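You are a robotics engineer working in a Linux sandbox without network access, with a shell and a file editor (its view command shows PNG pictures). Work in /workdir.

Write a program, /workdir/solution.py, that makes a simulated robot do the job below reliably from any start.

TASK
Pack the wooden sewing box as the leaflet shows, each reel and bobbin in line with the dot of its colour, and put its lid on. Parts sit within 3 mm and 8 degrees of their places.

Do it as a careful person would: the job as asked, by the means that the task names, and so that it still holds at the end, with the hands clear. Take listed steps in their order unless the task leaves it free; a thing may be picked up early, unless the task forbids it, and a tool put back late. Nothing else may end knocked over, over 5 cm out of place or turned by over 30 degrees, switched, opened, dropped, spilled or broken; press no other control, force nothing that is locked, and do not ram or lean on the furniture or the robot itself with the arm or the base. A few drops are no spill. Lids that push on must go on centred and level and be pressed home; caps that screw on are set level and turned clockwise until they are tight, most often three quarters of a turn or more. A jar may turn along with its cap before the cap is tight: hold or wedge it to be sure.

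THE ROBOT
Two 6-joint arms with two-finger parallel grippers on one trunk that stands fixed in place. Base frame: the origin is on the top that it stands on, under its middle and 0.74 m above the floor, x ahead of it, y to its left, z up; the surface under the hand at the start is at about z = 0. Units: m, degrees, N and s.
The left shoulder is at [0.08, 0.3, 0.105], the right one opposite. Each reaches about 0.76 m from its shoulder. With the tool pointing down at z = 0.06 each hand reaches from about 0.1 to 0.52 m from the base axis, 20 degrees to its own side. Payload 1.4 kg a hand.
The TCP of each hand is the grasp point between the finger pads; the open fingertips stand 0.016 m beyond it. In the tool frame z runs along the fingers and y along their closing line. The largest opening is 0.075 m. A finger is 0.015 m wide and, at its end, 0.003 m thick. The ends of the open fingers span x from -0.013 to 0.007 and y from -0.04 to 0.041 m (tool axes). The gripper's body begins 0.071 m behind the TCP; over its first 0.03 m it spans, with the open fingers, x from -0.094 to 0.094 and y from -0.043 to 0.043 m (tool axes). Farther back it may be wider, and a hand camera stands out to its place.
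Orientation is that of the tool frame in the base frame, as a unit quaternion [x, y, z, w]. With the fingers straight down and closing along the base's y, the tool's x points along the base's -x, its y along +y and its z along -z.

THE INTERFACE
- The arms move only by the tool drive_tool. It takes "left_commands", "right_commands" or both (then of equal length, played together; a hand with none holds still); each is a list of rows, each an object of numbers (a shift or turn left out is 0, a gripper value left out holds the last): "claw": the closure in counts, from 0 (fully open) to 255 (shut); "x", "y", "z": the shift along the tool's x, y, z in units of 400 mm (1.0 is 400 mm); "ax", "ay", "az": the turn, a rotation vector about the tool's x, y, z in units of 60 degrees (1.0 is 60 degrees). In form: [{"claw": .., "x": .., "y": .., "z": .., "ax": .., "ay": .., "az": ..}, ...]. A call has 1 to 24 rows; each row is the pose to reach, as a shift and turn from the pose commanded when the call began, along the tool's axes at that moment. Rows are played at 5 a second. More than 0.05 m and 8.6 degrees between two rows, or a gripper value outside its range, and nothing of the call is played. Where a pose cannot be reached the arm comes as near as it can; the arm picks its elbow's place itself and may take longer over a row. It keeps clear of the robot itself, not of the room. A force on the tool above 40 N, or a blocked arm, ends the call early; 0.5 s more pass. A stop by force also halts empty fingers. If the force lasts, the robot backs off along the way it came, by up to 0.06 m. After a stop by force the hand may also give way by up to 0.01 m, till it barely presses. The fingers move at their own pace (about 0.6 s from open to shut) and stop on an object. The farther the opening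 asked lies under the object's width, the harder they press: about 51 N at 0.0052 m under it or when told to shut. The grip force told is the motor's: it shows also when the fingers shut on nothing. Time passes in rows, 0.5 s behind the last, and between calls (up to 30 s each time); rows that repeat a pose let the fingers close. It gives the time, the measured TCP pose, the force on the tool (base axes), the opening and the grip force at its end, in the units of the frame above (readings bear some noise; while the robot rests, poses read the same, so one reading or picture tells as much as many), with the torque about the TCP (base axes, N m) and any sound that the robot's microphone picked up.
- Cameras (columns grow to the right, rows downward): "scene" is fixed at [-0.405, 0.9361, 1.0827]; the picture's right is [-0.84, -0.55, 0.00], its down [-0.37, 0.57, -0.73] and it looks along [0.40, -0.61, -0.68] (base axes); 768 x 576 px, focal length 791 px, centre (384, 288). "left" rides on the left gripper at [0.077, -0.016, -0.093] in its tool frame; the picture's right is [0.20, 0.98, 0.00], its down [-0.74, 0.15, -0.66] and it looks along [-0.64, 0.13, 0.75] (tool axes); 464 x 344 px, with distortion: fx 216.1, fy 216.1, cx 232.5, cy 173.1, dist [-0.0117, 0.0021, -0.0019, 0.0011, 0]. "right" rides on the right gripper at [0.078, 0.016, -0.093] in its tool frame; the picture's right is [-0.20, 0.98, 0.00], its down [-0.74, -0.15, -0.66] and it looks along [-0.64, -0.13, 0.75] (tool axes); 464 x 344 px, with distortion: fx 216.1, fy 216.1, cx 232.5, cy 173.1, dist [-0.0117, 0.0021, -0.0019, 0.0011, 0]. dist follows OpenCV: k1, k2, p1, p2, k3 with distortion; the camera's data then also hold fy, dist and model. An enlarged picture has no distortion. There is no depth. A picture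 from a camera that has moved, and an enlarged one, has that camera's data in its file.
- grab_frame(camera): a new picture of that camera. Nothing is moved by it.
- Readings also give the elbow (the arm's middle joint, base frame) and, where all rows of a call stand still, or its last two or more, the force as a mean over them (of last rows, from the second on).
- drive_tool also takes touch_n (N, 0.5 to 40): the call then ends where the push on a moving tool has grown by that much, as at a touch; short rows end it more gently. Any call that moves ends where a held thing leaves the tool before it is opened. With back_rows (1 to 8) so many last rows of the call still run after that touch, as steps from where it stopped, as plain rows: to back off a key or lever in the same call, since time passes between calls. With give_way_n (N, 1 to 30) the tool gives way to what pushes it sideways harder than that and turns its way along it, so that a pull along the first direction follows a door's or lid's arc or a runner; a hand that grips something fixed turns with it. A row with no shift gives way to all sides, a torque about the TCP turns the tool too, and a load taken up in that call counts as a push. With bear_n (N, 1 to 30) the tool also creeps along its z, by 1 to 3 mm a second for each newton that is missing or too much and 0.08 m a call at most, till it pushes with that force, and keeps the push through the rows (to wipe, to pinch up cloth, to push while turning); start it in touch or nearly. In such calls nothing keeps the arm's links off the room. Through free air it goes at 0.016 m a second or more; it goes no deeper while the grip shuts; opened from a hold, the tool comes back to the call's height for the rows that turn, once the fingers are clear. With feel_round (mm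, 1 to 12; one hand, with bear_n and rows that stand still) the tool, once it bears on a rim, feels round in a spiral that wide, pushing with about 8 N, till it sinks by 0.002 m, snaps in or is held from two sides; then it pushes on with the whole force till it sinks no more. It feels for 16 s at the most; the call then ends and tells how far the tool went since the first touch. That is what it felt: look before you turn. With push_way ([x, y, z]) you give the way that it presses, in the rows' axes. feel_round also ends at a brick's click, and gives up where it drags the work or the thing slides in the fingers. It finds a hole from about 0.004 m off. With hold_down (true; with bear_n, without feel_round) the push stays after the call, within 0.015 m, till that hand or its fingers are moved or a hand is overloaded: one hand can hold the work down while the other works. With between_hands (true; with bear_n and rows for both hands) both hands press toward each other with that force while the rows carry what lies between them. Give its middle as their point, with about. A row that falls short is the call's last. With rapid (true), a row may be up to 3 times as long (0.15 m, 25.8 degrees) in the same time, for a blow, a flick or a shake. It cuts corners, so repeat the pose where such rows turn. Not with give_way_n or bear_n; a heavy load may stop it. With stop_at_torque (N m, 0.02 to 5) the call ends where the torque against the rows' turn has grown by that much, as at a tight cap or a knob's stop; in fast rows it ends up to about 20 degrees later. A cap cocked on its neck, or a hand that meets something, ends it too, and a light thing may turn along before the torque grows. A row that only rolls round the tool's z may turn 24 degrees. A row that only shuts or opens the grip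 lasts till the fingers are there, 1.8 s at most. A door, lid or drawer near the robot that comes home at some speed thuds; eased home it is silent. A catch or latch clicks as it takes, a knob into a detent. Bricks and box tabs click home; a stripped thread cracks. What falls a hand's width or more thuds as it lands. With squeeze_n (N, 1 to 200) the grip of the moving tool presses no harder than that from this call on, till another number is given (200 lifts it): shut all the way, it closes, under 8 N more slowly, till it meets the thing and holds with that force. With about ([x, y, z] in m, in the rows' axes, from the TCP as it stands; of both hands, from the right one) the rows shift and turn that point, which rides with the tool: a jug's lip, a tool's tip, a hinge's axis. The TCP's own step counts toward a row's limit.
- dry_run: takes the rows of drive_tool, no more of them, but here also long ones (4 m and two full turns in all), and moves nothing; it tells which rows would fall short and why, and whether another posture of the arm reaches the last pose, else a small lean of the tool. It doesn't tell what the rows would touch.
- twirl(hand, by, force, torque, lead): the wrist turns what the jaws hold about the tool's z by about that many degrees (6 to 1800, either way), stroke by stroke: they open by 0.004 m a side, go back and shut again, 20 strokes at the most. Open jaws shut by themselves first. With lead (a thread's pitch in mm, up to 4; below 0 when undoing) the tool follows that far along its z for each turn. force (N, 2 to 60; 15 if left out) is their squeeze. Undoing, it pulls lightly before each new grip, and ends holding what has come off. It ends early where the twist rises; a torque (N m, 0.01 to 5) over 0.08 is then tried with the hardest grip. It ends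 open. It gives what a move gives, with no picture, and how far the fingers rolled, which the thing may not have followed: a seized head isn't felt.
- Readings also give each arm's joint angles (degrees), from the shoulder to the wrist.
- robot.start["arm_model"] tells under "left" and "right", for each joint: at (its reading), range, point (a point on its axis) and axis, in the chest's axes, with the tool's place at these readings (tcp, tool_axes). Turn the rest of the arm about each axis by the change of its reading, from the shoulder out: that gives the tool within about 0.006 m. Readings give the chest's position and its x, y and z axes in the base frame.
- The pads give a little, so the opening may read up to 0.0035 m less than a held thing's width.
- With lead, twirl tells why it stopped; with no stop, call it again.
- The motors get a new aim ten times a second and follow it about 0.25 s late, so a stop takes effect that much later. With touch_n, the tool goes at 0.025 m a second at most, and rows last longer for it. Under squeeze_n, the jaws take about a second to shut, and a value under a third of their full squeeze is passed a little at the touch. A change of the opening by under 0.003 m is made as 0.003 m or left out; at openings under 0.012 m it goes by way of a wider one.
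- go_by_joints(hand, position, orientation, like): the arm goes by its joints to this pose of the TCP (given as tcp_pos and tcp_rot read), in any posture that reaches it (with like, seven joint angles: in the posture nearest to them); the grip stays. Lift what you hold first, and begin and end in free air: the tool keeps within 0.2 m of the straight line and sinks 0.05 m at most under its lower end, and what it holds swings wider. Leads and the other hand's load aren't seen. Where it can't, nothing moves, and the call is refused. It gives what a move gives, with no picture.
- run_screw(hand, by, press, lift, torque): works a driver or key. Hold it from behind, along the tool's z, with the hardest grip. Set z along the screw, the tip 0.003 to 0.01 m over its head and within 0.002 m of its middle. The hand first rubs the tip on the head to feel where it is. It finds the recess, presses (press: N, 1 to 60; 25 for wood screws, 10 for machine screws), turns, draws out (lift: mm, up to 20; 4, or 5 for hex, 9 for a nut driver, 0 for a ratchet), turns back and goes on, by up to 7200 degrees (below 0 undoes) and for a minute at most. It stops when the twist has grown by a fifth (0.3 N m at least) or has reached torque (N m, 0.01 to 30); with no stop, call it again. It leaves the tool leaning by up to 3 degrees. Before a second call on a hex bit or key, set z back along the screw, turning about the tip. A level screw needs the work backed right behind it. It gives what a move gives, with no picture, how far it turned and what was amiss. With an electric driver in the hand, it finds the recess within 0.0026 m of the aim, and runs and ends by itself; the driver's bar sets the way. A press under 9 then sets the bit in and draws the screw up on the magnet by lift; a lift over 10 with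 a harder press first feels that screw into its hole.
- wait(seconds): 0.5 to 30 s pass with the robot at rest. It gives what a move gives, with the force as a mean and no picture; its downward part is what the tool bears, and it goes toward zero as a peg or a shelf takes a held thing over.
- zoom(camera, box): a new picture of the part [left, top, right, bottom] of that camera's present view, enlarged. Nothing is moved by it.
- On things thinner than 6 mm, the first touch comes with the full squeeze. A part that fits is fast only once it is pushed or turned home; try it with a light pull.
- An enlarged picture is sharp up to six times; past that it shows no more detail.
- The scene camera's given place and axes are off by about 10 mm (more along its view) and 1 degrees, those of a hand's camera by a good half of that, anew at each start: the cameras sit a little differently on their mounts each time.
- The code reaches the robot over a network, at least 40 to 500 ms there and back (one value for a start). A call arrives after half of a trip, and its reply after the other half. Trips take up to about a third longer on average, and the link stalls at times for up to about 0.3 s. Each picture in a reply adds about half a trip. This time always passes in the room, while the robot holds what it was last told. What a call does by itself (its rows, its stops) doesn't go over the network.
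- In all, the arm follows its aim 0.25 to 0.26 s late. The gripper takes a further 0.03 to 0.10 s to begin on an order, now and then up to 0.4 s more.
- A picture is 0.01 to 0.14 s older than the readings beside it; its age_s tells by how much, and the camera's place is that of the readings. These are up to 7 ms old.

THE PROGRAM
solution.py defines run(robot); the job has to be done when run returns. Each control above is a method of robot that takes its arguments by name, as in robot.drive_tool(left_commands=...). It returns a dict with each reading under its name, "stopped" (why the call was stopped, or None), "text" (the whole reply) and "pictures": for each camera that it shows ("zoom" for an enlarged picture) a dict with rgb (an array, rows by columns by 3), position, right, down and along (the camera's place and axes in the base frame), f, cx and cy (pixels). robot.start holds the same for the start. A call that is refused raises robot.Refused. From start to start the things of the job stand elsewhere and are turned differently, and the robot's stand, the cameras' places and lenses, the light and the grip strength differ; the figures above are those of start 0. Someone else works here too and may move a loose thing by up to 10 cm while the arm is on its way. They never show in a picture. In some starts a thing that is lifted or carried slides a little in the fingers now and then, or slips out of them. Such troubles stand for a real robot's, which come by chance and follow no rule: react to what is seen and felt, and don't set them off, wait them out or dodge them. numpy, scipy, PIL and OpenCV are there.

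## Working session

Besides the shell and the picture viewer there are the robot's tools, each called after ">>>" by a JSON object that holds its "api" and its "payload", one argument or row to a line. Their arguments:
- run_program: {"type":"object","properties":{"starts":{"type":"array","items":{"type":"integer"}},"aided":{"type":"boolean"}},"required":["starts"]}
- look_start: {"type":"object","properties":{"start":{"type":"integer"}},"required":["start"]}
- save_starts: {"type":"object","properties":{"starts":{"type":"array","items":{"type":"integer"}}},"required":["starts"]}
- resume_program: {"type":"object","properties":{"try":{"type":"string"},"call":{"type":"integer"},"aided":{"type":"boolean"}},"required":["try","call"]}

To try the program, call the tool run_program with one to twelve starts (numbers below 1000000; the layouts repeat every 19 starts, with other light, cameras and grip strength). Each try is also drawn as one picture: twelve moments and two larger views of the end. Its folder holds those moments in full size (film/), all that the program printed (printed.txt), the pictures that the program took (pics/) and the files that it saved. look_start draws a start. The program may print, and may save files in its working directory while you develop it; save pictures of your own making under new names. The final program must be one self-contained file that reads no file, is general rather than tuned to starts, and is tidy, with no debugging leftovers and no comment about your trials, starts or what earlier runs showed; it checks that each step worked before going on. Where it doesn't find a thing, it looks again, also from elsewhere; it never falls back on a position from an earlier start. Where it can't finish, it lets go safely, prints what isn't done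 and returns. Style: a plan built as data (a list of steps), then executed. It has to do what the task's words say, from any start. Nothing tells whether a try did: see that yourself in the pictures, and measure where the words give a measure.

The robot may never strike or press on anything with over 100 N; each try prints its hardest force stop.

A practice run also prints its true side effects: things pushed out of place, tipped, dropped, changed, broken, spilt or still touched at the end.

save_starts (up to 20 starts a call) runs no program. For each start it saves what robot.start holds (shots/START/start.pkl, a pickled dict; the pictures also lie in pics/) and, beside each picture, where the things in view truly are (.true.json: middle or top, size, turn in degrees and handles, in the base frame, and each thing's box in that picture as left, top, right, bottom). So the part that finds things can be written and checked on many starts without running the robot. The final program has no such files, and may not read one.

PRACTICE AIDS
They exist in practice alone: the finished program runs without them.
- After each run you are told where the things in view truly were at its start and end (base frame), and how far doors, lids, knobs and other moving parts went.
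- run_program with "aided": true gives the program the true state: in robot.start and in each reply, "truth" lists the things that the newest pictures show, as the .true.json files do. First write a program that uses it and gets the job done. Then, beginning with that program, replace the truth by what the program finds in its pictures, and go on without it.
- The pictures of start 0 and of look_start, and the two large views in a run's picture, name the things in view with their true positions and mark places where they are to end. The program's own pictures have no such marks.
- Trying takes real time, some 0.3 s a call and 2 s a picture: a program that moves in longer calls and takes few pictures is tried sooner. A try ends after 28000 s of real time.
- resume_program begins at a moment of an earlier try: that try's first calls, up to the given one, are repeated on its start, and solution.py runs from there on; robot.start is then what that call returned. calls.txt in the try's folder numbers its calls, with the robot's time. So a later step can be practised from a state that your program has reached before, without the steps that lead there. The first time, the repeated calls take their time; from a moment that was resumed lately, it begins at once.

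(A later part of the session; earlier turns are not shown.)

```bash
cd /workdir; cat mod/arm.py mod/job.py
```

```text
from belief import *
from dev import *  # dev

# ---------------------------------------------------------------- driving an arm

WIDE = 0.075
STIFFNESS = np.array([70, 70, 70, 9, 9, 9])
FRICTION = np.array([0.15, 0.4, 0.33, 0.38, 0.27, 0.18]) * DEG
BACKLASH = np.array([0.45, 0, 0, 0, 0.5, 0.5]) * DEG


class Trouble(Exception):
    """A move or a look did not turn out as planned."""


class NoWay(Trouble):
    """No move was found, and none was made."""


class NoGrip(Trouble):
    """The fingers have no room round a part, or no way on with it."""


class Caught(Trouble):
    """The hand, or what it holds, is stuck."""


def strides(hand, start, end, pace):
    """Joint angles from start to end, so far apart that each makes one row, easing in and out."""
    fine = np.linspace(start, end, 41)
    T = forward(hand, fine)
    steps = untwist(inv(T[:-1]) @ T[1:], np.zeros(3))
    rows = np.r_[0, np.cumsum(np.maximum(length(steps[:, :3]) / 0.043, length(steps[:, 3:]) / (7.2 * DEG)) / pace + 1e-9)]
    share = np.cumsum(np.r_[0.7, np.ones(int(rows[-1])), 0.3])
    return np.array([np.interp(share / share[-1] * rows[-1], rows, column) for column in fine.T]).T


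class Arm:
    """One arm. aim holds the joint angles last commanded; the soft joints trail them by their sag and,
    in the sense in which they last moved, by their friction."""

    def __init__(self, robot, hand, belief):
        self.robot, self.hand, self.belief = robot, hand, belief
        self.note(robot.start)
        self.aim, self.sense, self.sag = self.q, np.zeros(6), np.zeros(6)

    @property
    def q(self):
        return self.belief.q[self.hand]

    @property
    def tool(self):
        return self.belief.tool(self.hand)

    def note(self, reply):
        self.belief.moved(self.hand, inverse(self.hand, read_pose(reply, self.hand)))
        self.opening = reply[self.hand + '_opening']
        self.force = np.array(reply[self.hand + '_contact_force'])  # dev

    def commands(self, rows, opening=None):
        claw = {} if opening is None else {'claw': float(np.clip(255 * (1 - opening / WIDE), 0, 255))}
        steps = untwist(inv(forward(self.hand, self.aim)) @ forward(self.hand, rows), np.zeros(3))
        for before, after in zip(steps[:, 3:], steps[1:, 3:]):
            after -= 2 * np.pi * unit(after) * (length(after - before) > np.pi)
        steps /= np.repeat([0.4, 60 * DEG], 3)
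        return {self.hand + '_commands': [dict(zip(('x', 'y', 'z', 'ax', 'ay', 'az'), step.tolist()), **claw) for step in steps]}

    def allowed(self, waypoints):
        """Whether the robot would follow a way without coming too near to itself."""
        rows = np.vstack([np.linspace(a, b, n + 1)[1:] for a, b, n in zip([self.aim, *waypoints], waypoints, (3, 14, 3, 2))])
        with contextlib.suppress(self.robot.Refused):
            text = self.robot.dry_run(**self.commands(rows))['text']
            if 'fall short' in text: dev('  DRY', text[:200], self.q / DEG, waypoints[-1] / DEG)  # dev
            return 'fall short' not in text
        return False

    def play(self, rows, opening=None, **options):
        """Commands joint angles, a row for each."""
        if length(untwist(inv(forward(self.hand, self.aim)) @ forward(self.hand, rows[0]), np.zeros(3)) / np.repeat([0.045, 8 * DEG], 3)) > 1.4:
            rows = [*strides(self.hand, self.aim, rows[0], 0.7), *rows[1:]]
        for some in np.array_split(np.array(rows), (len(rows) + 23) // 24):
            try:
                reply = self.robot.drive_tool(**self.commands(some, opening), **options)
            except self.robot.Refused as refusal:
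                raise Trouble(f'the {self.hand} arm refused a move: {refusal}') from None
            self.note(reply)
            self.aim = some[-1]
            if len(reply['text'].split('time:')[0]) > 3: dev('  TEXT', reply['text'].split('time:')[0].strip())  # dev
            if reply['stopped']:
                self.aim, self.sense = self.q, np.zeros(6)
                raise Trouble(f'the {self.hand} arm was stopped: {reply["stopped"]}')
            if 'out of reach' in reply['text']:
                self.stay(reply)
                raise Trouble(f'the {self.hand} arm fell short')

    def stay(self, reply):
        """Makes the pose where a move has ended short the commanded one, and avoids that posture from now on."""
        position, orientation, like = (reply[f'{self.hand}_{name}'] for name in ('tcp_pos', 'tcp_rot', 'joint angles'))
        with contextlib.suppress(self.robot.Refused):
            self.robot.go_by_joints(hand=self.hand, position=position, orientation=orientation, like=like)
        self.aim, self.sense = self.q, np.zeros(6)
        self.belief.shunned[self.hand].append((self.q, 6))

    def lead(self, path):
        """What to command so that the joints follow a path."""
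        rows, q = [], self.q
        for goal in path:
            moving = ((goal - q) * self.sense > 0) | (np.abs(goal - q) > np.maximum(BACKLASH / 2, 0.1 * DEG))
            self.sense, q = np.where(moving, np.sign(goal - q), self.sense), np.where(moving, goal, q)
            rows.append(goal + self.sag + FRICTION * self.sense)
        return np.array(rows)

    def sweep(self, path, opening=None):
        """Follows a path through free air."""
        self.play(self.lead(path), opening)

    def follow(self, waypoints, opening=None):
        """Drives through waypoints in joint angles, slowly on the first and the last leg."""
        legs = zip([self.q, *waypoints], waypoints, (0.5, 1, 0.5))
        self.sweep([q for a, b, pace in legs if np.abs(a - b).max() > 0.01 * DEG for q in strides(self.hand, a, b, pace)], opening)
        if not alike(self.tool, self.belief.tool(self.hand, waypoints[-1]), 20 * MM, 6 * DEG):
            dev('  LAG', (waypoints[-1] - self.q) / DEG, self.force)
            self.ease()
            self.rise(0.02)
            raise Trouble(f'the {self.hand} arm did not get there')

    def line(self, T, step=12 * MM):
        """Joint angles along a line of the tool, about step apart and closer at the end; a long way down is lined up early."""
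        d = untwist(T @ inv(self.tool), self.tool[:3, 3])
        haste = np.where((d[Z] < -0.02) & (np.arange(6) != Z), 3, 1)
        share = np.cumsum(np.r_[np.ones(int(max(length((haste * d)[:3]) / step, length((haste * d)[3:]) / (4 * DEG)))), 0.6, 0.25])
        path = self.belief.joints(self.hand, twist(d * np.minimum(np.outer(share / share[-1], haste), 1), self.tool[:3, 3]) @ self.tool)
        if joint_room(path).min() < -1.5 * DEG:
            raise Trouble(f'the {self.hand} arm cannot reach')
        return path

    def glide(self, T, step=8 * MM):
        """Moves straight on toward T, giving way to whatever it meets; tells how far above T it ends."""
        self.play(self.lead(self.line(T, step)))
        return (self.tool - T)[Z, 3]

    def descend(self, T, step=8 * MM):
        """Comes straight down to T, making up for a small lag; tells how far above T it stays."""
        lag, extra = self.glide(T, step), 0.0
        while 1.2 * MM < lag < 7 * MM and extra < 4 * MM:
            extra += 0.7 * lag
            lag = self.glide(shift(z=-extra) @ T) - extra
        return lag

    def rise(self, height, warily=False):
        """Moves straight up by so much; warily, it first makes sure that the hand is not caught."""
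        start = self.tool
        for up in (11 * MM, height) if warily and height > 16 * MM else (height,):
            if self.glide(shift(z=up) @ start, 12 * MM) < -7 * MM:
                self.ease()
                raise Caught(f'the {self.hand} hand does not come free')

    def home_in(self, T, opening=None):
        """Comes down to T with each joint always from the same side, so that its backlash repeats, and learns from where it ends."""
        path, share = self.line(shift(z=3 * MM) @ T), np.array([1, 0.6, 0.25, 0.08, 0])
        self.sweep(np.vstack([path - BACKLASH, self.belief.joints(self.hand, shift(z=3 * MM * share) @ T) - share[:, None] * BACKLASH]), opening)
        lag = self.belief.joints(self.hand, T) - self.q
        self.sag = np.clip(self.sag + 0.4 * lag / max(np.abs(lag).max() / DEG, 1), -1.2 * DEG, 1.2 * DEG)

    def press(self, T, point, force):
        """Pushes a point that rides with the tool straight down, toward tool pose T, and eases off again."""
        goal = self.lead([self.belief.joints(self.hand, T)])[0]
        lever = untwist(self.belief.tool(self.hand, self.q + 1e-6 * np.eye(6)) @ inv(self.tool), point)[:, Z] / 1e-6
        self.play(np.repeat(strides(self.hand, self.aim, goal - force * lever / STIFFNESS, 0.3), 2, 0))
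        dev('  pressed', force, (self.tool - T)[:3, 3] / MM, self.force)
        self.ease()

    def ease(self):
        """Stays where it is, and pushes on nothing."""
        self.play(strides(self.hand, self.aim, self.q + self.sag, 0.6))

    def grip(self, opening, **options):
        self.play([self.aim], opening, **options)
from skills import *

# ---------------------------------------------------------------- the job

TRIES = 12


class Job(Packer):
    """Carries out the steps of the plan. due holds the parts that belong in the box by now, step by step."""

    def __init__(self, robot):
        super().__init__(robot)
        self.due = []

    def effort(self, part):
        return 30 if part.lost else min(self.router(part, self.goal(part)).take(part.T).cost, 60)

    def pack(self, *names):
        """Packs some parts, the handiest first, after any earlier one that has come off its seat."""
        if names and (parts := [self.parts[name] for name in names]) not in self.due:
            self.due.append(parts)
        while loose := next(filter(None, ([part for part in step if not part.packed] for step in self.due)), None):
            if self.held:
                part = self.held
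            else:
                part = loose[0] if len(loose) == 1 else min(loose, key=lambda p: self.effort(p) + 10 * max(p.tries - 2, 0))
            part.tries += 1
            dev(part.name, self.robot.n, round(self.robot.t), clock())
            if part.tries > TRIES:
                raise Hopeless(f'the {part.name} could not be packed')
            if not self.held:
                if part.lost:
                    self.hunt(part)
                try:
                    self.take(part, self.goal(part))
                except NoGrip:
                    self.take(self.blocker(part), None)
            self.put(self.goal(self.held) if self.held in loose else None)
            keep(self, f'state{self.robot.n}')  # dev

    def blocker(self, part):
        """The neighbour without which a part could be gripped."""
        for other in self.neighbours(part, 0.1):
            if np.isfinite(self.router(part, self.goal(part), other).take(part.T).cost):
                dev('  blocker', other.name)
                return other
        part.lost = True
        raise Trouble(f'no grip fits the {part.name}')

    def check_box(self):
        """Looks over everything in the box, and packs again what is not on its seat."""
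        self.pack()
        doubtful = [part for step in self.due for part in step]
        for side in (0, 0.9, -0.9):
            for view in self.glimpse(self.belief.place('box')[:3, 3], side, 0.2) if doubtful else ():
                self.things()
                dump(self, view, doubtful[0], doubtful[0].T, 'all')  # dev
                doubtful = [part for part in doubtful if not self.verdict(part, view)[0]]
        for part in doubtful:
            for view in self.glimpse(part.body.centre, 0, 0.13):
                self.inspect(part, view.name)

    def recover(self):
        """After a mishap: lifts the hand clear, letting go of a load that is stuck or gone, and looks for the box and the board."""
        if self.held:
            arm = self.arms[self.holder]
            arm.grip(None)
            if arm.opening > max(self.width - 5 * MM, 2 * MM):
                with contextlib.suppress(Caught):
                    self.withdraw()
            if self.perch or arm.opening < max(self.width - 5 * MM, 2 * MM):
                self.things()
                arm.grip(opening_for(self.width, LET_GO))
                self.held.lost, self.held = True, None
        self.withdraw()
        if self.surveyed:
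            self.check_landmarks()

    def rest(self):
        """Sets down what is still held, and takes the hands clear."""
        if self.held:
            self.put(None)
        self.withdraw()
        self.park(*SIDE)

    def carry_out(self, step):
        """Does a step, recovering from mishaps on the way; tells whether it got done."""
        for attempt in range(step.attempts):
            try:
                if attempt:
                    self.recover()
                step.action(self, *step.parts)
                return True
            except Trouble as trouble:
                print(f'{step.title}: {trouble}')
                dev('TROUBLE', trouble, self.robot.n)
                if isinstance(trouble, Hopeless):
                    break
        return False


class Hopeless(Trouble):
    """Trying again has not helped."""


@dataclasses.dataclass
class Step:
    title: str
    action: callable
    parts: tuple = ()
    attempts: int = 20


PLAN = [
    Step('get ready', Job.wake, attempts=3),
    Step('find the box', Job.find_box, attempts=3),
    Step('find the parts', Job.find_parts, attempts=3),
    Step('put the reels on their pegs', Job.pack, tuple(f'{thread} reel' for thread in THREADS)),
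    Step('put the bobbins on their pins', Job.pack, tuple(f'{thread} bobbin' for thread in THREADS)),
    Step('put the tape measure in its ring', Job.pack, ('tape measure',)),
    Step('put in the pincushion, the thimble and the chalk', Job.pack, ('pincushion', 'thimble', 'chalk')),
    Step('put in the needle tube', Job.pack, ('needle tube',)),
    Step('slide the divider in', Job.pack, ('divider',)),
    Step('check the packed box', Job.check_box),
    Step('put the lid on', Job.pack, ('lid',)),
]
FINISH = Step('take the hands clear', Job.rest, attempts=3)


def run(robot):
    robot = Counted(robot)  # dev
    job, left = Job(robot), list(PLAN)
    left = resume(job, left)  # dev
    while left and job.carry_out(left[0]):
        left.pop(0)
        if job.surveyed: keep(job, f'state{robot.n}')  # dev
    if not job.carry_out(FINISH):
        left.append(FINISH)
    print('Not done: ' + '; '.join(step.title for step in left) if left else 'The sewing box is packed and its lid is on.')
    dev('END', [step.title for step in left], robot.n, robot.t, clock())
```

View /workdir/runs/027_start8/film.png

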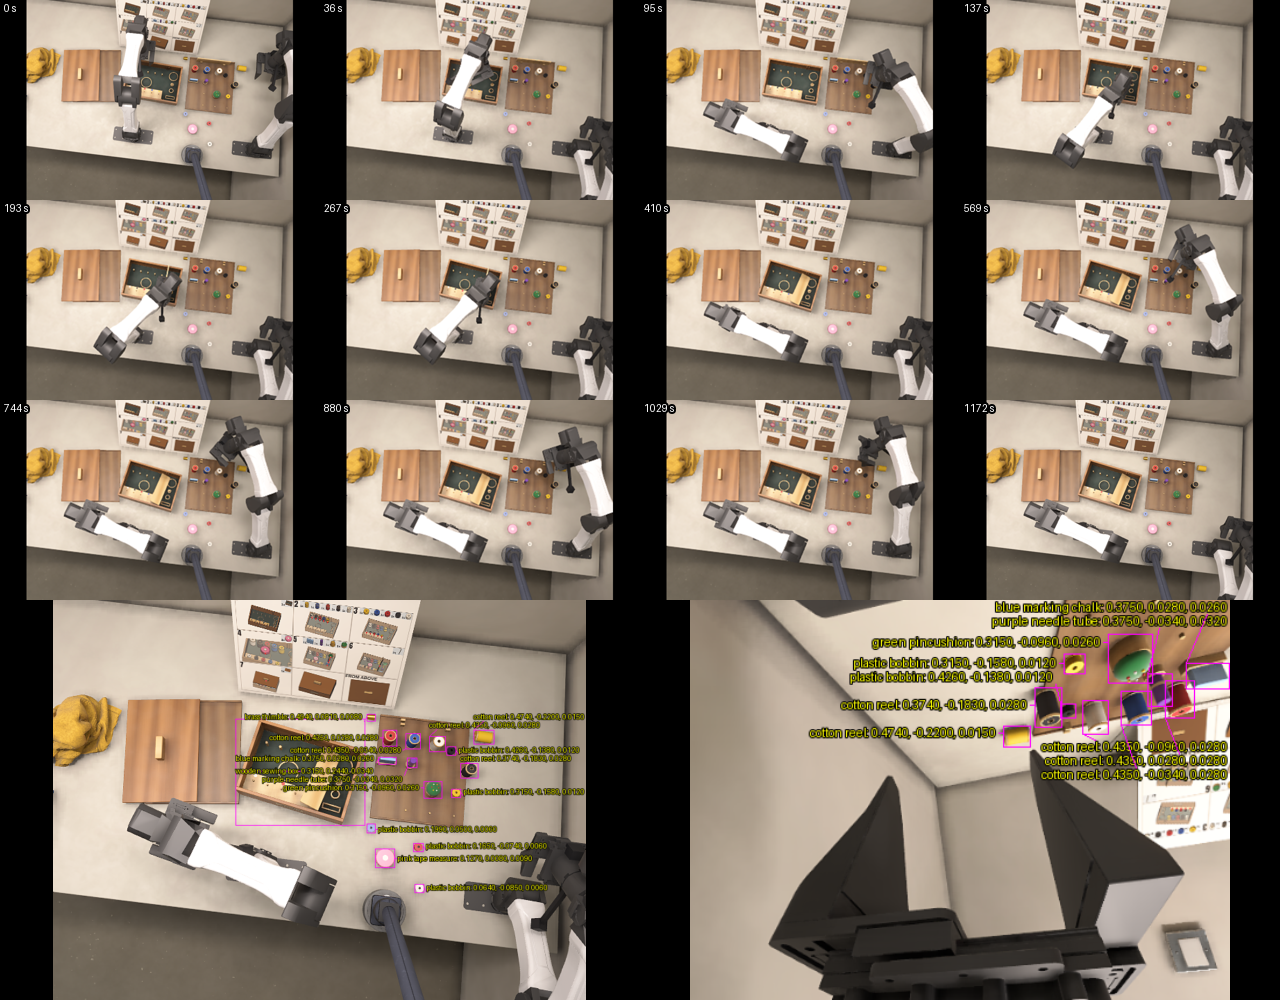

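```bash
cd /workdir; grep -n -A32 '^divider' runs/025_start8/dev.txt | head -90; ls runs/027_start8/pics | head -60; cat runs/027_start8/calls.txt | sed -n 45,100p | cut -c1-200
```

```text
294:divider 677 1143 2577
295-    0.63/0.88 0.61/0.87 seen 0.75 study [-1.3  0.3 -0.3] tilt 0.3 
296-  take right cost 4.9 room 67.0 above -1.9
297-  down [-0.4  0.8 -0.8] [-0.  -0.  -0.4  0.3  0.1  0.1]
298-  grip 4.3 5.0 [-0.4 -0.1 -0.4]
299-    0.75/0.69 0.75/0.69 seen 0.74 load [-1.5 -0.1  0.2] [-0.4  0.1  0.1] 
300-  put cost 4.4 room 88.0 False [170.   0.   0.]
301-    0.79/0.90 0.79/0.89 seen 0.74 load [-0.4 -0.   0.2] [-0.1 -0.2 -0. ] 
302-  stop 2.5040856849725124
303:divider 701 1189 2663
304-    0.57/0.86 0.59/0.91 seen 0.95 study [-1.1  0.4 -0.5] tilt 2.7 
305-  take left cost 0.2 room 92.5 above -0.5
306-  down [ 0.3 -0.4  0.1] [-0.  -0.3 -0.3  0.3  0.1 -0. ]
307-  grip 4.1 5.0 [0.6 0.4 2. ]
308-    0.66/0.95 0.66/0.95 seen 0.81 load [-4.   0.1 -0.1] [-0.1 -0.1 -0.7] 
309-  put cost 0.1 room 9.7 True [336.7 169.4   8.6]
310-    box 0.88    0.62/0.87 0.62/0.86 seen 0.81 load [-0.   0.1  0.5] [0.1 0.  0. ] 
311-    box 0.88    0.54/0.92 0.55/0.93 seen 0.81 load [-0.1  0.1  0.6] [ 0.2 -0.2  0. ] 
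312-  hover [0. 0. 0.] [-0.3 -0.6 -0.4] 3.3
313-  hover [0. 0. 0.] [-0.1  0.4  0.2] 2.6
314-  hover [0. 0. 0.] [ 0.1 -0.6  0. ] 4.0
315-  in 41.1 lag 4.2 [ 0.2 -0.7 -0.1] 45.4 [-0.9 -0.5  3.3]
316-    box 0.88    0.57/0.92 0.56/0.93 seen 0.81 load [-0.2  0.1  0.6] [ 0.2 -0.4  0.1] 
317-  BLOCKED [ 0.2 -1.  -0. ] rest -0.5 felt [ 0.2 -0.7 -0.1] 0.7
318-  hover [0. 0. 0.] [ 0.5 -0.5 -0.1] 3.6
319-  hover [0. 0. 0.] [ 0.2 -0.4  0.1] 3.1
320-  in 41.1 lag 4.2 [0.2 0.4 0. ] 45.7 [ 0.2 -1.2  3.4]
321-    box 0.89    0.60/0.93 0.58/0.97 seen 0.81 load [-0.1  0.1  0.5] [ 0.1 -0.4  0. ] 
322-  BLOCKED [0.3 0.4 0.1] rest -0.3 felt [0.2 0.4 0. ] 0.4
323-  hover [0. 0. 0.] [1.  0.6 0.1] 3.4
324-  hover [0. 0. 0.] [ 0.5 -0.4  0.2] 5.2
325-  hover [0. 0. 0.] [ 0.4  0.  -0. ] 1.6
326-  in 41.1 lag -0.2 [-0.5 -1.3 -0.4] 41.0 [ 2.4 -0.6  1.5]
327-  in 32.1 lag 0.9 [-0.5 -0.7 -0.3] 33.2 [ 1.5 -1.   0.3]
328-  in 23.1 lag -0.2 [-0.3  0.6 -0.1] 23.1 [-0.3 -0.2 -0.6]
329-  in 14.1 lag 0.4 [-0.2  0.6  0. ] 14.7 [ 3.4 -0.9  0.8]
330-  in 5.1 lag 1.7 [-0.3  0.7  0. ] 7.1 [-0.3 -0.7  0.6]
331-  in -2.0 lag 1.4 [-0.3  0.4  0. ] -0.5 [ 1.9 -1.5  1.4]
332-    0.48/0.98 0.47/0.96 seen 0.96 seat divider [-0.2  0.2 -0.8] tilt 0.2 
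333-    0.51/0.50 0.52/0.55 seen 1.00 seat white reel [-0.2  0.4  0.5] tilt 1.1 TRUE [-0.7  0.4 -0.6] t0
334-    0.42/0.66 0.43/0.55 seen 1.00 seat black reel [ 0.2 -0.   0.2] tilt 1.2 TRUE [-0.4  0.3 -0.6] t0
335-    0.58/1.00 0.58/0.98 seen 1.00 seat red reel [0.1 0.5 0.2] tilt 0.9 TRUE [-0.   0.2 -0.6] t0
000_left.json
000_left.png
000_right.json
000_right.png
000_scene.json
000_scene.png
008_zoom.json
008_zoom.png
009_zoom.json
009_zoom.png
010_scene.json
010_scene.png
011_zoom.json
011_zoom.png
012_zoom.json
012_zoom.png
013_zoom.json
013_zoom.png
017_zoom.json
017_zoom.png
024_left.json
024_left.png
030_left.json
030_left.png
033_zoom.json
033_zoom.png
037_zoom.json
037_zoom.png
043_left.json
043_left.png
050_right.json
050_right.png
053_right.json
053_right.png
057_right.json
057_right.png
067_left.json
067_left.png
068_zoom.json
068_zoom.png
075_zoom.json
075_zoom.png
083_left.json
083_left.png
084_zoom.json
084_zoom.png
090_left.json
090_left.png
091_zoom.json
091_zoom.png
107_left.json
107_left.png
108_zoom.json
108_zoom.png
121_left.json
121_left.png
122_zoom.json
122_zoom.png
139_left.json
139_left.png
45 64.4 s dry_run
46 67.2 s drive_tool
47 67.3 s grab_frame
48 95.5 s dry_run
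49 98.8 s drive_tool
50 99.9 s dry_run
51 103.5 s drive_tool
52 107.0 s drive_tool
53 109.0 s drive_tool
54 109.2 s grab_frame
55 109.6 s zoom
56 114.5 s drive_tool
57 116.1 s drive_tool
58 117.6 s drive_tool
59 118.7 s drive_tool
60 119.9 s drive_tool
61 120.0 s zoom
62 122.6 s dry_run
63 123.6 s drive_tool
64 125.5 s dry_run
65 130.3 s drive_tool
66 132.3 s drive_tool
67 132.4 s grab_frame
68 132.7 s zoom
69 135.5 s drive_tool
70 137.3 s drive_tool
71 138.9 s drive_tool
72 141.1 s drive_tool
73 141.2 s grab_frame
74 141.5 s zoom
75 143.7 s drive_tool
76 145.5 s drive_tool
77 146.7 s drive_tool
78 148.8 s drive_tool
79 151.2 s drive_tool
80 154.0 s drive_tool
81 155.6 s drive_tool
82 156.9 s drive_tool
83 158.3 s drive_tool
84 159.7 s drive_tool
85 162.7 s drive_tool
86 164.2 s drive_tool
87 164.3 s grab_frame
88 164.6 s zoom
89 166.0 s drive_tool
90 168.0 s drive_tool
91 170.1 s drive_tool
92 171.9 s drive_tool
93 173.1 s drive_tool
94 175.1 s drive_tool
95 177.6 s drive_tool
96 180.4 s drive_tool
97 182.0 s drive_tool
98 183.0 s drive_tool
99 183.1 s grab_frame
100 183.5 s zoom
```

```bash
cd /workdir; cat dv.py | head -40; python - <<'E'
from PIL import Image
import glob
fs=['runs/027_start8/pics/%s.png'%n for n in ['083_left','084_zoom','090_left','091_zoom','107_left','108_zoom']]
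ims=[Image.open(f).convert('RGB') for f in fs]
print([i.size for i in ims])
W=640;H=480
m=Image.new('RGB',(W*2,H*3))
for k,i in enumerate(ims):
    i=i.copy(); s=min(W/i.width,H/i.height); i=i.resize((int(i.width*s),int(i.height*s)))
    m.paste(i,((k%2)*W,(k//2)*H))
m.save('v/a.png')
E
```

```text
import sys,pickle,json,time,glob; sys.path.insert(0,'/workdir/mod')
from vision import *
from PIL import Image
np.set_printoptions(precision=3,suppress=True,linewidth=170)
def mont(ims,name,cols=2,scale=1.0):
    ims=[np.clip(np.asarray(i),0,255).astype(np.uint8) for i in ims]
    if scale!=1: ims=[cv2.resize(i,None,fx=scale,fy=scale,interpolation=cv2.INTER_AREA if scale<1 else cv2.INTER_CUBIC) for i in ims]
    h=max(i.shape[0] for i in ims);w=max(i.shape[1] for i in ims)
    W=np.zeros((h*((len(ims)+cols-1)//cols),w*cols,3),np.uint8)
    for k,i in enumerate(ims):
        if i.ndim==2: i=np.dstack([i]*3)
        W[(k//cols)*h:(k//cols)*h+i.shape[0],(k%cols)*w:(k%cols)*w+i.shape[1]]=i[...,:3]
    Image.fromarray(W).save('/workdir/v/'+name+'.png')
def overlay(view,bodies,others=(),k=1,col=(0,255,0),im=None):
    if im is None: im=cv2.resize(np.clip(view.rgb,0,255).astype(np.uint8),None,fx=k,fy=k,interpolation=cv2.INTER_CUBIC)
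    for b in bodies:
        e=Edges(view,[b],[o for o in [*bodies,*others] if o is not b])
        for u in view.project(e.P): cv2.circle(im,tuple(np.round(((u+.5)*k-.5)*16).astype(int).tolist()),8,col,-1,cv2.LINE_AA,4)
    return im
def load(path):
    d=json.load(open(path+'.json'));d['rgb']=np.array(Image.open(path+'.png').convert('RGB'));return d
def truth(s):
    th=json.load(open(f'/workdir/shots/{s%19}/pics/000_scene.true.json'))['things']
    b=th[0];c=[t for t in th if 'chalk' in t['name']][0]['centre']
    return shift(*b['centre'][:2])@turn(Z,b['yaw']*DEG),shift(c[0]-.01,c[1]-.093),th
def start(s): return pickle.load(open(f'/workdir/shots/{s}/start.pkl','rb'))
def read(r,h): return pose(Rotation.from_quat(r[h+'_tcp_rot']),r[h+'_tcp_pos'])
def xyw(T): return np.r_[T[:2,3]*1000,np.degrees(np.arctan2(T[1,0],T[0,0]))].round(1)
def offline(s,run=None):
    from search import Finder as World
    class R: start=globals()['start'](s%19)
    p=sorted(glob.glob(f'/workdir/runs/{run or "*"}_start{s}/survey.pkl'))[-1]
    views,belief,gain=pickle.load(open(p,'rb'))
    w=World(R());w.belief=belief;w.gain=gain;w.landmarks=dict(box=box_shape(),board=BOARD)
    for a in w.arms.values(): a.belief=belief
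    for v in views.values(): v.rgb=v.rgb.astype(np.float32)
    return w,views
def true_parts(s):
    out={};n=dict(reel=0,bobbin=0)
    th=truth(s)[2]
[(464, 344), (464, 348), (464, 344), (464, 348), (464, 344), (464, 348)]
```

View /workdir/v/a.png

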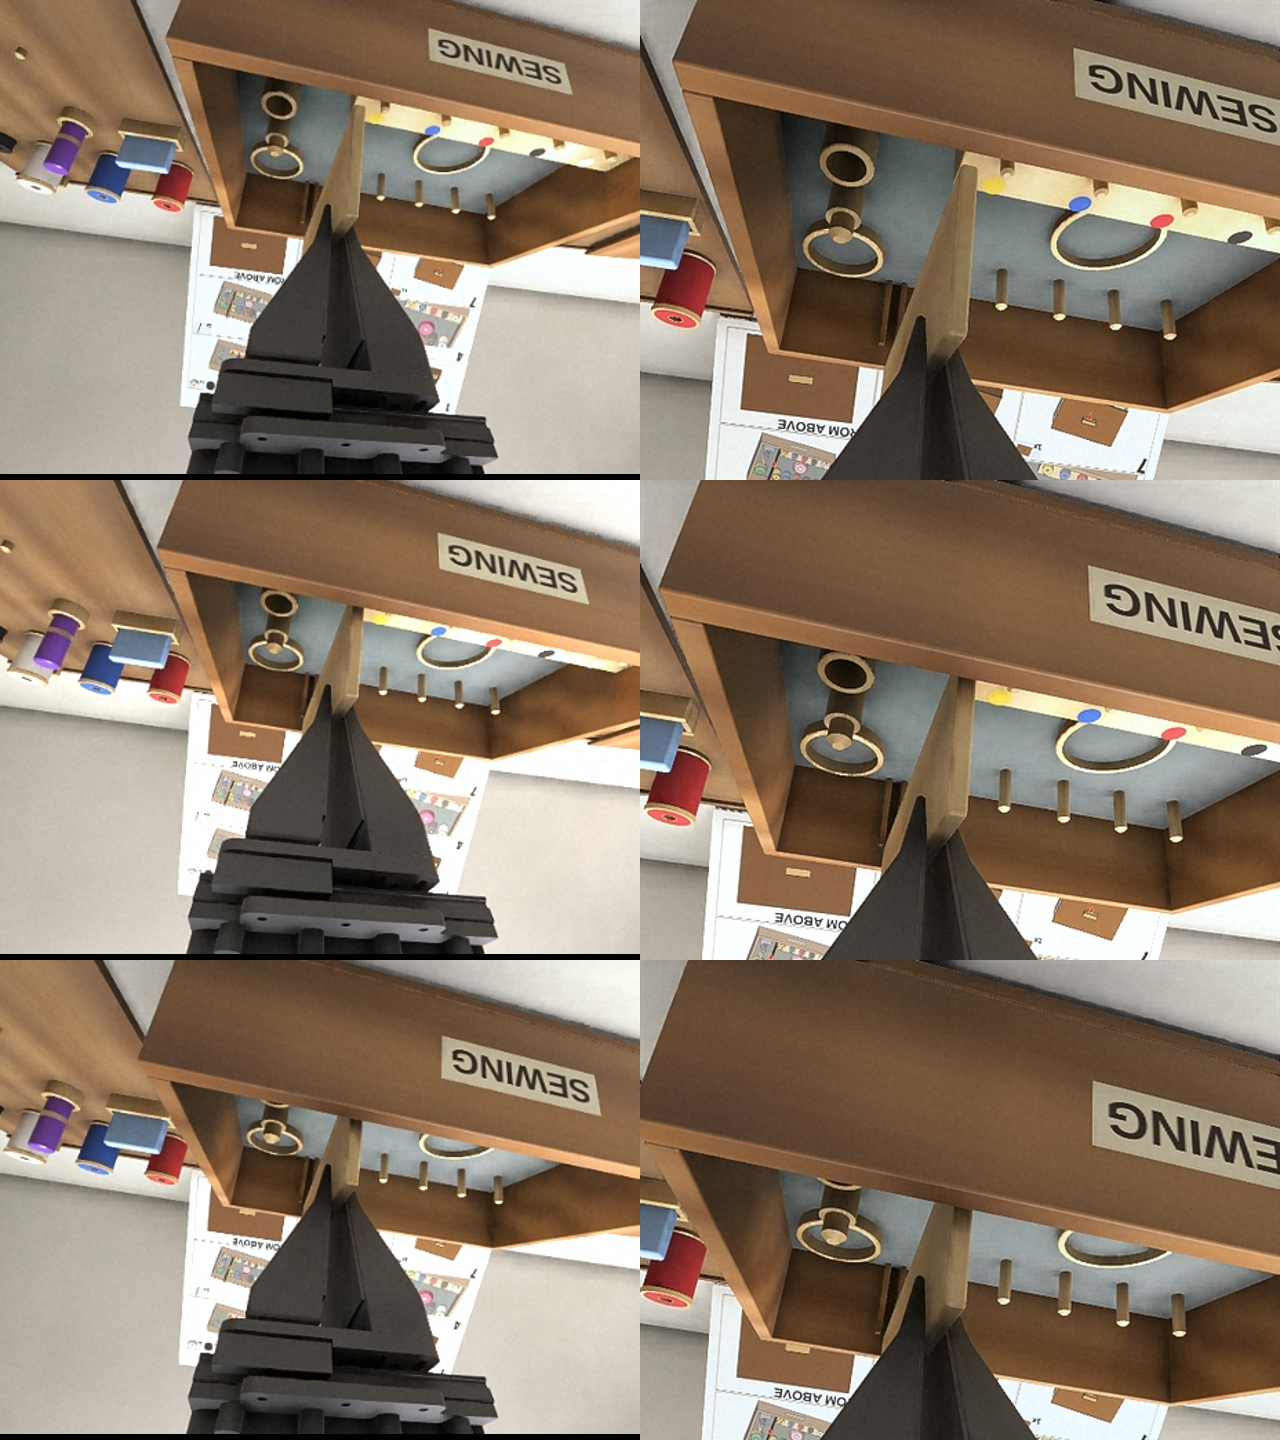

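```bash
cd /workdir; cat mod/planner.py; cat st.py; cat dd.py; ls runs/027_start8 | head -50
```

```text
from arm import *

# ---------------------------------------------------------------- room to move

TILTS = np.arange(-138, 139, 6) * DEG
PINCH = np.array([-1.5, 0, 11]) * MM
GAP, LET_GO, RELAY = 2.5 * MM, 1.5 * MM, 4.0


class Kind:
    """A sort of part. A hold is (height, spin, offset, width, dislike), in mm and degrees; spins is how often it looks
    the same in a turn about its axis, and flips about its side; set down askew by up to lean, it falls onto its foot;
    let go by drop above its seat, it slides home."""

    def __init__(self, shape, colour, holds, spins=24, flips=2, lean=18, drop=0):
        self.shape, self.colour, self.round, self.lean, self.drop = shape, colour, spins > 2, lean * DEG, drop * MM
        height, spin, offset, width, self.dislike = np.array(holds, float).T
        self.widths, self.lowest = width * MM, height.min() * MM
        self.spins = turn(Z, np.arange(spins) * 2 * np.pi / spins)
        self.flips = shift(*shape.centre) @ turn(Y, np.arange(flips) * 2 * np.pi / flips) @ shift(*-shape.centre)
        self.twins = (self.flips[:, None] @ self.spins).reshape(-1, 4, 4)
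        holds = turn(Z, spin * DEG) @ shift(offset * MM, 0, height * MM)
        self.grasps = self.twins @ (holds @ turn(Y, np.pi - TILTS)[:, None] @ shift(*-PINCH))[:, :, None]
        self.outline = shape.points[::1 + len(shape.points) // 150]

    def nearest(self, goal, T):
        """The pose most like T in which the part looks the same as it does at goal."""
        twins = goal @ self.twins
        best = twins[np.einsum('kij,ij', twins[:, :3, :3], T[:3, :3]).argmax()]
        R = best[:3, :3].T @ T[:3, :3]
        return best @ turn(Z, self.round * np.arctan2(R[Y, X] - R[X, Y], R[X, X] + R[Y, Y]))


def heights(width, *levels):
    return [(level, 0, 0, width, 0.25 * i) for i, level in enumerate(levels)]


@functools.cache
def hand_balls(opening):
    """Small balls along the edges of the fingers' hulls, the palm and the camera; the farther from the fingertips, the larger."""
    z, hull = np.r_[16, 13.4, np.arange(10, -42, -3), np.arange(-45, -73, -6)], FINGER[[0, 1, -2, -1]] * (1, 0.94, 1, 1)
    back, front, thick = (np.interp(-z, -hull[:, 0], hull[:, i]) for i in (1, 2, 3))
    finger = np.vstack([np.c_[x, y + opening / MM / 2, z] for x, y in (
        (back, 0 * z), (front, 0 * z), (front, thick), (back + 0.3 * thick, 0.7 * thick), ((back + front) / 2, 0.9 * thick))])
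    palm = [(x, y, -70) for x in range(-94, 20, 12) for y in (0, 22, 43)]
    half = np.vstack([np.c_[finger, np.interp(finger[:, Z], (-65, -40, 10), (4, 1.4, 1.2))], np.c_[palm, np.full(len(palm), 5)],
                      [(83, 17, -100, 23), (52, 10, -108, 24), (20, 10, -110, 28)]])
    return np.vstack([half, half * (1, -1, 1, 1)]) * MM


def carry(T, balls):
    centres = apply(T, balls[:, :3])
    return np.concatenate([centres, np.broadcast_to(balls[:, 3:], (*centres.shape[:-1], 1))], -1)


def gap_between(balls, others):
    a, b = balls[..., :3], others[:, :3]
    apart = np.sqrt(np.abs((a * a).sum(-1)[..., None] + (b * b).sum(-1) - 2 * a @ b.T))
    return ((apart - others[:, 3]).min(-1) - balls[..., 3]).min(-1)


class Terrain:
    """The heights of things as seen from above, and for each height how far each place is from anything higher."""

    CELL, CORNER, SIZE = 1.5 * MM, np.array([-0.09, -0.54]), np.array([560, 860])

    def __init__(self, bodies):
        self.height = np.zeros(self.SIZE, np.float32)
        for hull in sorted((apply(body.T, hull) for body in bodies for hull in body.shape.hulls), key=lambda h: h[:, Z].max()):
            step = 0.5 * MM if hull[:, Z].max() < 0.075 else 0.015
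            corners = np.round((hull[:, 1::-1] - self.CORNER[::-1]) / self.CELL * 16).astype(np.int32)
            cv2.fillConvexPoly(self.height, cv2.convexHull(corners), max(np.ceil(hull[:, Z].max() / step - 0.3) * step, 0.0), shift=4)
        self.levels, self.maps = np.unique(self.height), {}

    def cells(self, points):
        return np.clip(np.round((points[..., :2] - self.CORNER) / self.CELL), 0, self.SIZE - 1).astype(np.int32) @ (self.SIZE[1], 1)

    def top(self, points):
        return self.height.ravel()[self.cells(points)]

    def clearance(self, balls, margin=0.0):
        """The least sideways distance from some balls to anything that reaches up to them."""
        radius, cells = balls[..., 3] + margin, self.cells(balls)
        level, room = np.searchsorted(self.levels, balls[..., Z] - radius, 'right') - 1, np.zeros(cells.shape, np.float32)
        for k in np.flatnonzero(np.bincount(level[level >= 0])):
            if k not in self.maps:
                free = cv2.distanceTransform((self.height <= self.levels[k]).astype(np.uint8), cv2.DIST_L2, 5)
                self.maps[k] = (np.minimum(free, 85) * 3).astype(np.uint8).ravel()
            here = level == k
            room[here] = self.maps[k][cells[here]] * (self.CELL / 3)
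        return (room - radius).min(-1)

    def hides(self, points, eyes):
        """The share of some points that is hidden from each of some eyes."""
        along = points[:, None] + (eyes[:, None, None] - points[:, None]) * np.linspace(0.04, 0.6, 15)[:, None]
        return (self.top(along) > along[..., Z]).any(-1).mean(-1)

    def lift(self, kind, T):
        """How far a part has to rise to be free of its neighbours, and the fingers to be free of the part."""
        points, lifts = apply(T, kind.outline), np.arange(0.015, 0.12, 0.005)
        free = self.clearance(carry(shift(z=lifts), np.c_[points, np.full(len(points), 8 * MM)])) > 0
        return max(lifts[free.argmax()], np.ptp(points[:, Z]) - kind.lowest * abs(T[Z, Z]) + 0.012)


LINK_BALLS = (BALLS[:, 0] >= 2) & (BALLS[:, 0] <= 5)
RAISED = -np.array([*((0, shoulder, 0, 0, 0, 0) for shoulder in (0, 5, 11, 19, 30, 45)), (0, 0, 15, 0, 0, 0), (0, 0, 40, 0, 0, 0)]) * DEG
FOLDED = np.array([(-25, 115, 65, 0), (0, 85, 65, 0)]) * DEG


def routes(belief, terrain, hand, goal, load):
    """Ways, as waypoints in joint angles, that take an arm and the balls of its load to a goal; the roomiest first."""
    start = belief.q[hand]
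    leave, enter = ([*(q + RAISED), *(np.r_[q[0], bend, q[5]] for bend in FOLDED)] for q in (start, goal))
    ways = np.array([(start, a, b, goal) for a in leave for b in enter])
    q = np.concatenate([np.linspace(ways[:, i], ways[:, i + 1], n, axis=1)[:, 1:] for i, n in enumerate((6, 36, 7))], 1)[:, :-1]
    arm, tools = belief.balls(hand, q), belief.tool(hand, q)
    balls = np.concatenate([arm[..., LINK_BALLS, :], carry(tools, load)], -2)
    other, = set(SIDE) - {hand}
    from_ends = np.minimum(*(length(tools[..., :3, 3] - belief.tool(hand, end)[:3, 3]) for end in (start, goal)))
    tight = [terrain.clearance(balls, margin) < 0 for margin in (0.5 * MM, np.minimum(0.3 * from_ends + MM, 0.014)[..., None], 0.025)]
    struck = tight[0] | (gap_between(arm, np.vstack([belief.balls(other), POLE])) < 0)
    leaving = np.cumprod(struck, axis=1).astype(bool) & (np.arange(q.shape[1]) < 4)
    effort = np.abs(np.diff(ways, axis=1)).max(2).sum(1) + 2 * (tools[..., Z, 3].max(1) - tools[..., Z, 3].min())
    cost = effort + (4 * leaving + 2 * tight[1] + 0.03 * tight[2]).sum(1)
    cost[(struck & ~leaving).any(1) | (ways[..., 1].min(1) < LOWEST[1])] = np.inf
    return [list(ways[k, 1:]) for k in np.argsort(cost) if np.isfinite(cost[k])]


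# ---------------------------------------------------------------- where and how to hold a part

PARKED = {'left': np.array([75, -35, 125, 70, 0, 0]) * DEG, 'right': np.array([0, -60, 120, 80, 0, 0]) * DEG}


def opening_for(width, gap):
    return round(float(np.clip(width + 2 * gap, 0.013, WIDE)), 3)


def strain(belief, terrain, hand, tools, width, gap, lift, sights):
    """How awkward it is to come straight down to each of some tool poses (infinite: impossible) with some points in sight,
    and the room at the fingers."""
    shape, tools = tools.shape[:-2], tools.reshape(-1, 4, 4)
    cost, room = np.full(len(tools), np.inf), np.zeros(len(tools))
    i = np.flatnonzero((tools[:, Z, Z] < -0.42) & (np.abs(tools[:, Z, Y]) < 0.4))
    if len(i):
        q = belief.joints(hand, tools[i])
        slack = np.minimum(joint_room(q), joint_room(belief.joints(hand, shift(z=lift) @ tools[i])))
        i, q, slack = (a[slack > 1.5 * DEG] for a in (i, q, slack))
    if len(i):
        room[i] = np.min([terrain.clearance(carry(tools[i], hand_balls(w))) for w in {round(width, 3), opening_for(width, gap)}], 0)
        i, q, slack = (a[room[i] > 0] for a in (i, q, slack))
    if len(i):
        other, = set(SIDE) - {hand}
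        arm, cameras = belief.balls(hand, q), shift(z=lift / 2) @ tools[i] @ belief.place(hand)
        free = np.min([terrain.clearance(arm[:, LINK_BALLS]), gap_between(arm, np.vstack([belief.balls(other, PARKED[other]), POLE])) - 5 * MM,
                       gap_between(arm[:, BALLS[:, 0] >= 4], np.vstack([FOOT, belief.balls(hand)[:2]])) + 12 * MM], 0)
        cost[i] = (4 * np.exp(-room[i] / (2.5 * MM)) + 4 * np.exp(-room[i] / MM) + 2.5 * np.exp(-slack / (4 * DEG)) + 3 * np.exp(-np.abs(free) / (15 * MM))
                   + 2 * (1 + tools[i, Z, Z]) + 12 * tools[i, Z, Y] ** 2 + 0.06 * q[:, 5] ** 2
                   + 4 * terrain.hides(sights, cameras[:, :3, 3]) ** 2 + 1.5 * np.maximum(cameras[:, Z, Z] + 0.55, 0)
                   + sum(weight * np.exp(-dot(q - bad, q - bad) / (20 * DEG) ** 2) for bad, weight in belief.shunned[hand])
                   + np.where(free > 5 * MM, 0, np.inf))
    return cost.reshape(shape), room.reshape(shape)


@dataclasses.dataclass
class Move:
    """A way down to a part that lies, or is to lie, at pose T."""
    cost: float
    hand: str = ''
    T: np.ndarray = None
    tool: np.ndarray = None
    width: float = 0.0
    room: float = 0.0
    lift: float = 0.0
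    gap: float = 0.0
    final: bool = False
    drop: float = 0.0
    lean: float = 0.0

    @property
    def opening(self):
        return opening_for(self.width, self.gap + min(self.room / 2, 2 * self.gap + MM))


class Router:
    """Plans one part's way to its goal, if need be over stops on the table, where the other hand or another grip takes over.
    With no goal, any stop far enough from where the part is will do."""

    def __init__(self, belief, terrain, kind, goal, source):
        self.belief, self.terrain, self.kind, self.goal, self.source = belief, terrain, kind, goal, source
        self.stops, self.depth, self.onward = [], 0, {hand: np.full(kind.grasps.shape[:2], np.inf) for hand in SIDE}
        for hand, drop in itertools.product(SIDE, {0, kind.drop}) if goal is not None else ():
            self.onward[hand] = np.minimum(self.onward[hand], self.table(hand, shift(z=drop) @ goal) + (drop > 0))

    def sights(self, T):
        """Points of the part that the hand's camera should see just before it is at pose T."""
        centre = self.kind.shape.centre
        return apply(shift(z=8 * MM) @ T, centre + 0.6 * (self.kind.shape.corners - centre))

    def strains(self, hand, T, grasps, gap=GAP):
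        lift = self.terrain.lift(self.kind, T)
        both = [strain(self.belief, self.terrain, hand, T @ grasps[:, k], width, gap, lift, self.sights(T)) for k, width in enumerate(self.kind.widths)]
        return *np.stack(both, 2), lift

    def table(self, hand, T):
        """The least strain at a pose for each tilt and hold."""
        grasps = self.kind.grasps[:, :, :len(self.kind.spins) * (1 + (T[Z, Z] < 0.5 and len(self.kind.flips) > 1))]
        return self.strains(hand, T, grasps, 0)[0].min(2)

    def rests(self, lying):
        """Poses on free parts of the table, well apart."""
        kind, rests = self.kind, []
        spots = shift(*np.array(list(itertools.product(np.arange(0.13, 0.4, 0.02), np.arange(-0.3, 0.3, 0.02)))).T)
        if lying:
            turns = turn(Z, np.arange(6) * np.pi / 3) @ shift(-kind.shape.centre[Z], 0, kind.shape.hi[X]) @ turn(Y, 90 * DEG)
        else:
            turns = turn(Z, np.arange(1 if kind.round else 6) * np.pi / 6)
        for R in turns:
            outline = apply(R, kind.outline) * (1, 1, 0) + (0, 0, MM)
            room = self.terrain.clearance(carry(spots, np.c_[outline, np.zeros(len(outline))]))
            merit = np.minimum(room, 0.05) - 0.2 * length(spots[:, :2, 3] - (0.2, 0))
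            if self.goal is None:
                merit[length(spots[:, :2, 3] - self.source[:2, 3]) < 0.08] = -1
            for _ in range(5 if len(turns) == 1 else 2):
                k = np.where(room > 0.012, merit, -1).argmax()
                if room[k] > 0.012 and merit[k] > -1:
                    rests.append(spots[k] @ R)
                    merit[length(spots[:, :2, 3] - spots[k, :2, 3]) < 0.055] = -1
        return rests

    def leans(self, T, anyhow=False):
        """By how many steps of tilt a part may be set down askew at a stop, and the dislike of each."""
        most = int(self.kind.lean / (6 * DEG) + 0.01) if T[Z, Z] > 0.5 else 0
        return [(k, 1.5 * (k / max(most, 1)) ** 2 if abs(k) <= most else 40 + abs(k)) for k in range(-15, 16) if abs(k) <= most or anyhow]

    def widen(self):
        """Adds stops where the part stands, and the next time stops where it lies."""
        self.depth += 1
        if self.depth == 1 or self.kind.round:
            self.stops += [[T, {hand: self.table(hand, T) for hand in SIDE}, np.inf] for T in self.rests(self.depth > 1)]
        for _ in range(2):
            for stop in self.stops:
                T, tables, _ = stop
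                done = self.goal is None and T[Z, Z] > 0.5
                stop[2] = 0 if done else RELAY * (1 + (T[Z, Z] < 0.5)) + min((tables[h] + self.kind.dislike + self.onward[h]).min() for h in SIDE)
            for (T, tables, later), hand in itertools.product(self.stops, SIDE):
                for k, dislike in self.leans(T):
                    self.onward[hand] = np.minimum(self.onward[hand], np.roll(tables[hand], k, 0) + dislike + later)

    def search(self, moves):
        while True:
            best = min(moves(), key=lambda move: move.cost, default=Move(np.inf))
            if best.cost < (RELAY + 1, 4 * RELAY, np.inf)[self.depth] or self.depth == 2:
                return best
            self.widen()

    def take(self, T, nearness=0.0):
        """The best grasp of the part at pose T; with nearness, one that needs little turning of the hand."""
        tools = T @ self.kind.grasps

        def moves():
            for hand, (cost, room, lift) in strains.items():
                total = cost + (self.onward[hand] + self.kind.dislike)[..., None] + nearness * self.turning(hand, tools)
                k = np.unravel_index(total.argmin(), total.shape)
                yield Move(total[k] + (GAP - gap) / MM * 3, hand, T, tools[k], self.kind.widths[k[1]], room[k], lift, gap)

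        for gap in (GAP, LET_GO):
            strains = {hand: self.strains(hand, T, self.kind.grasps, gap) for hand in SIDE}
            if any(np.isfinite(cost).any() for cost, _, _ in strains.values()) and np.isfinite((best := self.search(moves)).cost):
                return best
        return Move(np.inf)

    def put(self, hand, grip, width, nearness=0.0):
        """The best place to bring the part to, held at pose grip in the tool; if nothing else fits, it is set down anyhow."""
        def move(T, poses, dislike, final):
            drops = np.array([0, 2 * MM, 5 * MM]) + final * self.kind.drop * np.array([[0], [1]])
            lift, tools = self.terrain.lift(self.kind, T), shift(z=drops.reshape(-1, 1)) @ poses @ inv(grip)
            cost, room = strain(self.belief, self.terrain, hand, tools, width, 0, lift, self.sights(T))
            cost = cost + dislike + np.c_[[0, 1.5, 6, 1, 3, 8]] + nearness * self.turning(hand, tools)
            k = np.unravel_index(cost.argmin(), cost.shape)
            return Move(cost[k], hand, T, tools[k], width, max(room[k] - LET_GO, 0), lift, LET_GO, final, drops.flat[k[0]])

        def moves(anyhow=False):
            if self.goal is not None:
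                yield move(self.goal, self.goal @ self.kind.twins, 0, True)
            for T, _, later in self.stops:
                for k, dislike in self.leans(T, anyhow):
                    poses = T @ self.kind.twins @ twist(np.r_[0, 0, 0, grip[Y, :3] * k * 6 * DEG], self.kind.shape.centre)
                    poses[:, Z, 3] -= apply(poses, self.kind.outline)[..., Z].min(1)
                    yield move(T, poses, dislike + min(later, 100), False)

        best = self.search(moves)
        return best if np.isfinite(best.cost) else self.search(functools.partial(moves, True))

    def turning(self, hand, tools):
        return np.sqrt(np.abs(3 - np.einsum('...ij,ij', tools[..., :3, :3], self.belief.tool(hand)[:3, :3])))
import sys,pickle,time; sys.path.insert(0,'/workdir/mod')
from job import *
import dev as D
def state(run,n):
    class R: start=pickle.load(open(f'/workdir/runs/{run}/start.pkl','rb'))
    j=Job(R());D.restore(j,f'/workdir/runs/{run}/state{n}.pkl');return j
from dv import *
from world import make_parts
PARTS={p.name:p for p in make_parts()}
def rd(path):
    v,name,T,st=pickle.load(open(path,'rb'))
        d=v;v=View.__new__(View);v.__dict__.update(d);v.maps={};v.rgb=cv2.imdecode(d['rgb'],-1);v.hidden=cv2.imdecode(d['hidden'],-1)
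    v.rgb=v.rgb.astype(np.float32)
    others=[TABLE,STAND,POSTS,Body(LEAFLET,st['leaflet']),Body(box_shape(st['threads']),st['box']),Body(BOARD,st['board'])]+[Body(PARTS[n].kind.shape,t) for n,t in st['parts'].items() if n!=name]
    if v.name in SIDE: others+=[Body(PALM,v.tool),*fingers(v.tool,v.opening)]
    return v,PARTS[name],T,others,st
def pics(pats,name='a',cols=4,k=1,ov=True):
    fs=[f for p in pats for f in sorted(glob.glob('/workdir/runs/'+p))];ims=[]
    for f in fs:
        v,p,T,o,st=rd(f)
        im=overlay(v,[Body(p.kind.shape,T)] if ov else [],o,k)
        cv2.putText(im,f.split('runs/')[1].replace('start','s')[:-4],(2,12),0,0.4,(255,0,255),1);ims.append(im)
    mont(ims,name,cols)
calls.txt
d0055_study_divider.pkl
d0061_load_divider.pkl
d0068_load_divider.pkl
d0074_load_divider.pkl
d0088_load_divider.pkl
d0100_load_divider.pkl
d0116_load_divider.pkl
d0132_load_divider.pkl
d0147_load_divider.pkl
d0164_load_divider.pkl
d0183_load_divider.pkl
d0201_load_divider.pkl
d0212_load_divider.pkl
d0259_study_divider.pkl
d0300_study_divider.pkl
d0348_study_divider.pkl
d0363_study_divider.pkl
d0409_study_divider.pkl
d0435_study_divider.pkl
d0450_study_divider.pkl
d0478_study_divider.pkl
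d0533_study_divider.pkl
d0538_study_divider.pkl
d0563_study_divider.pkl
d0594_study_divider.pkl
d0599_study_divider.pkl
dev.txt
film
film.png
log.pkl
pics
printed.txt
solution.py
start.pkl
state47.pkl
```

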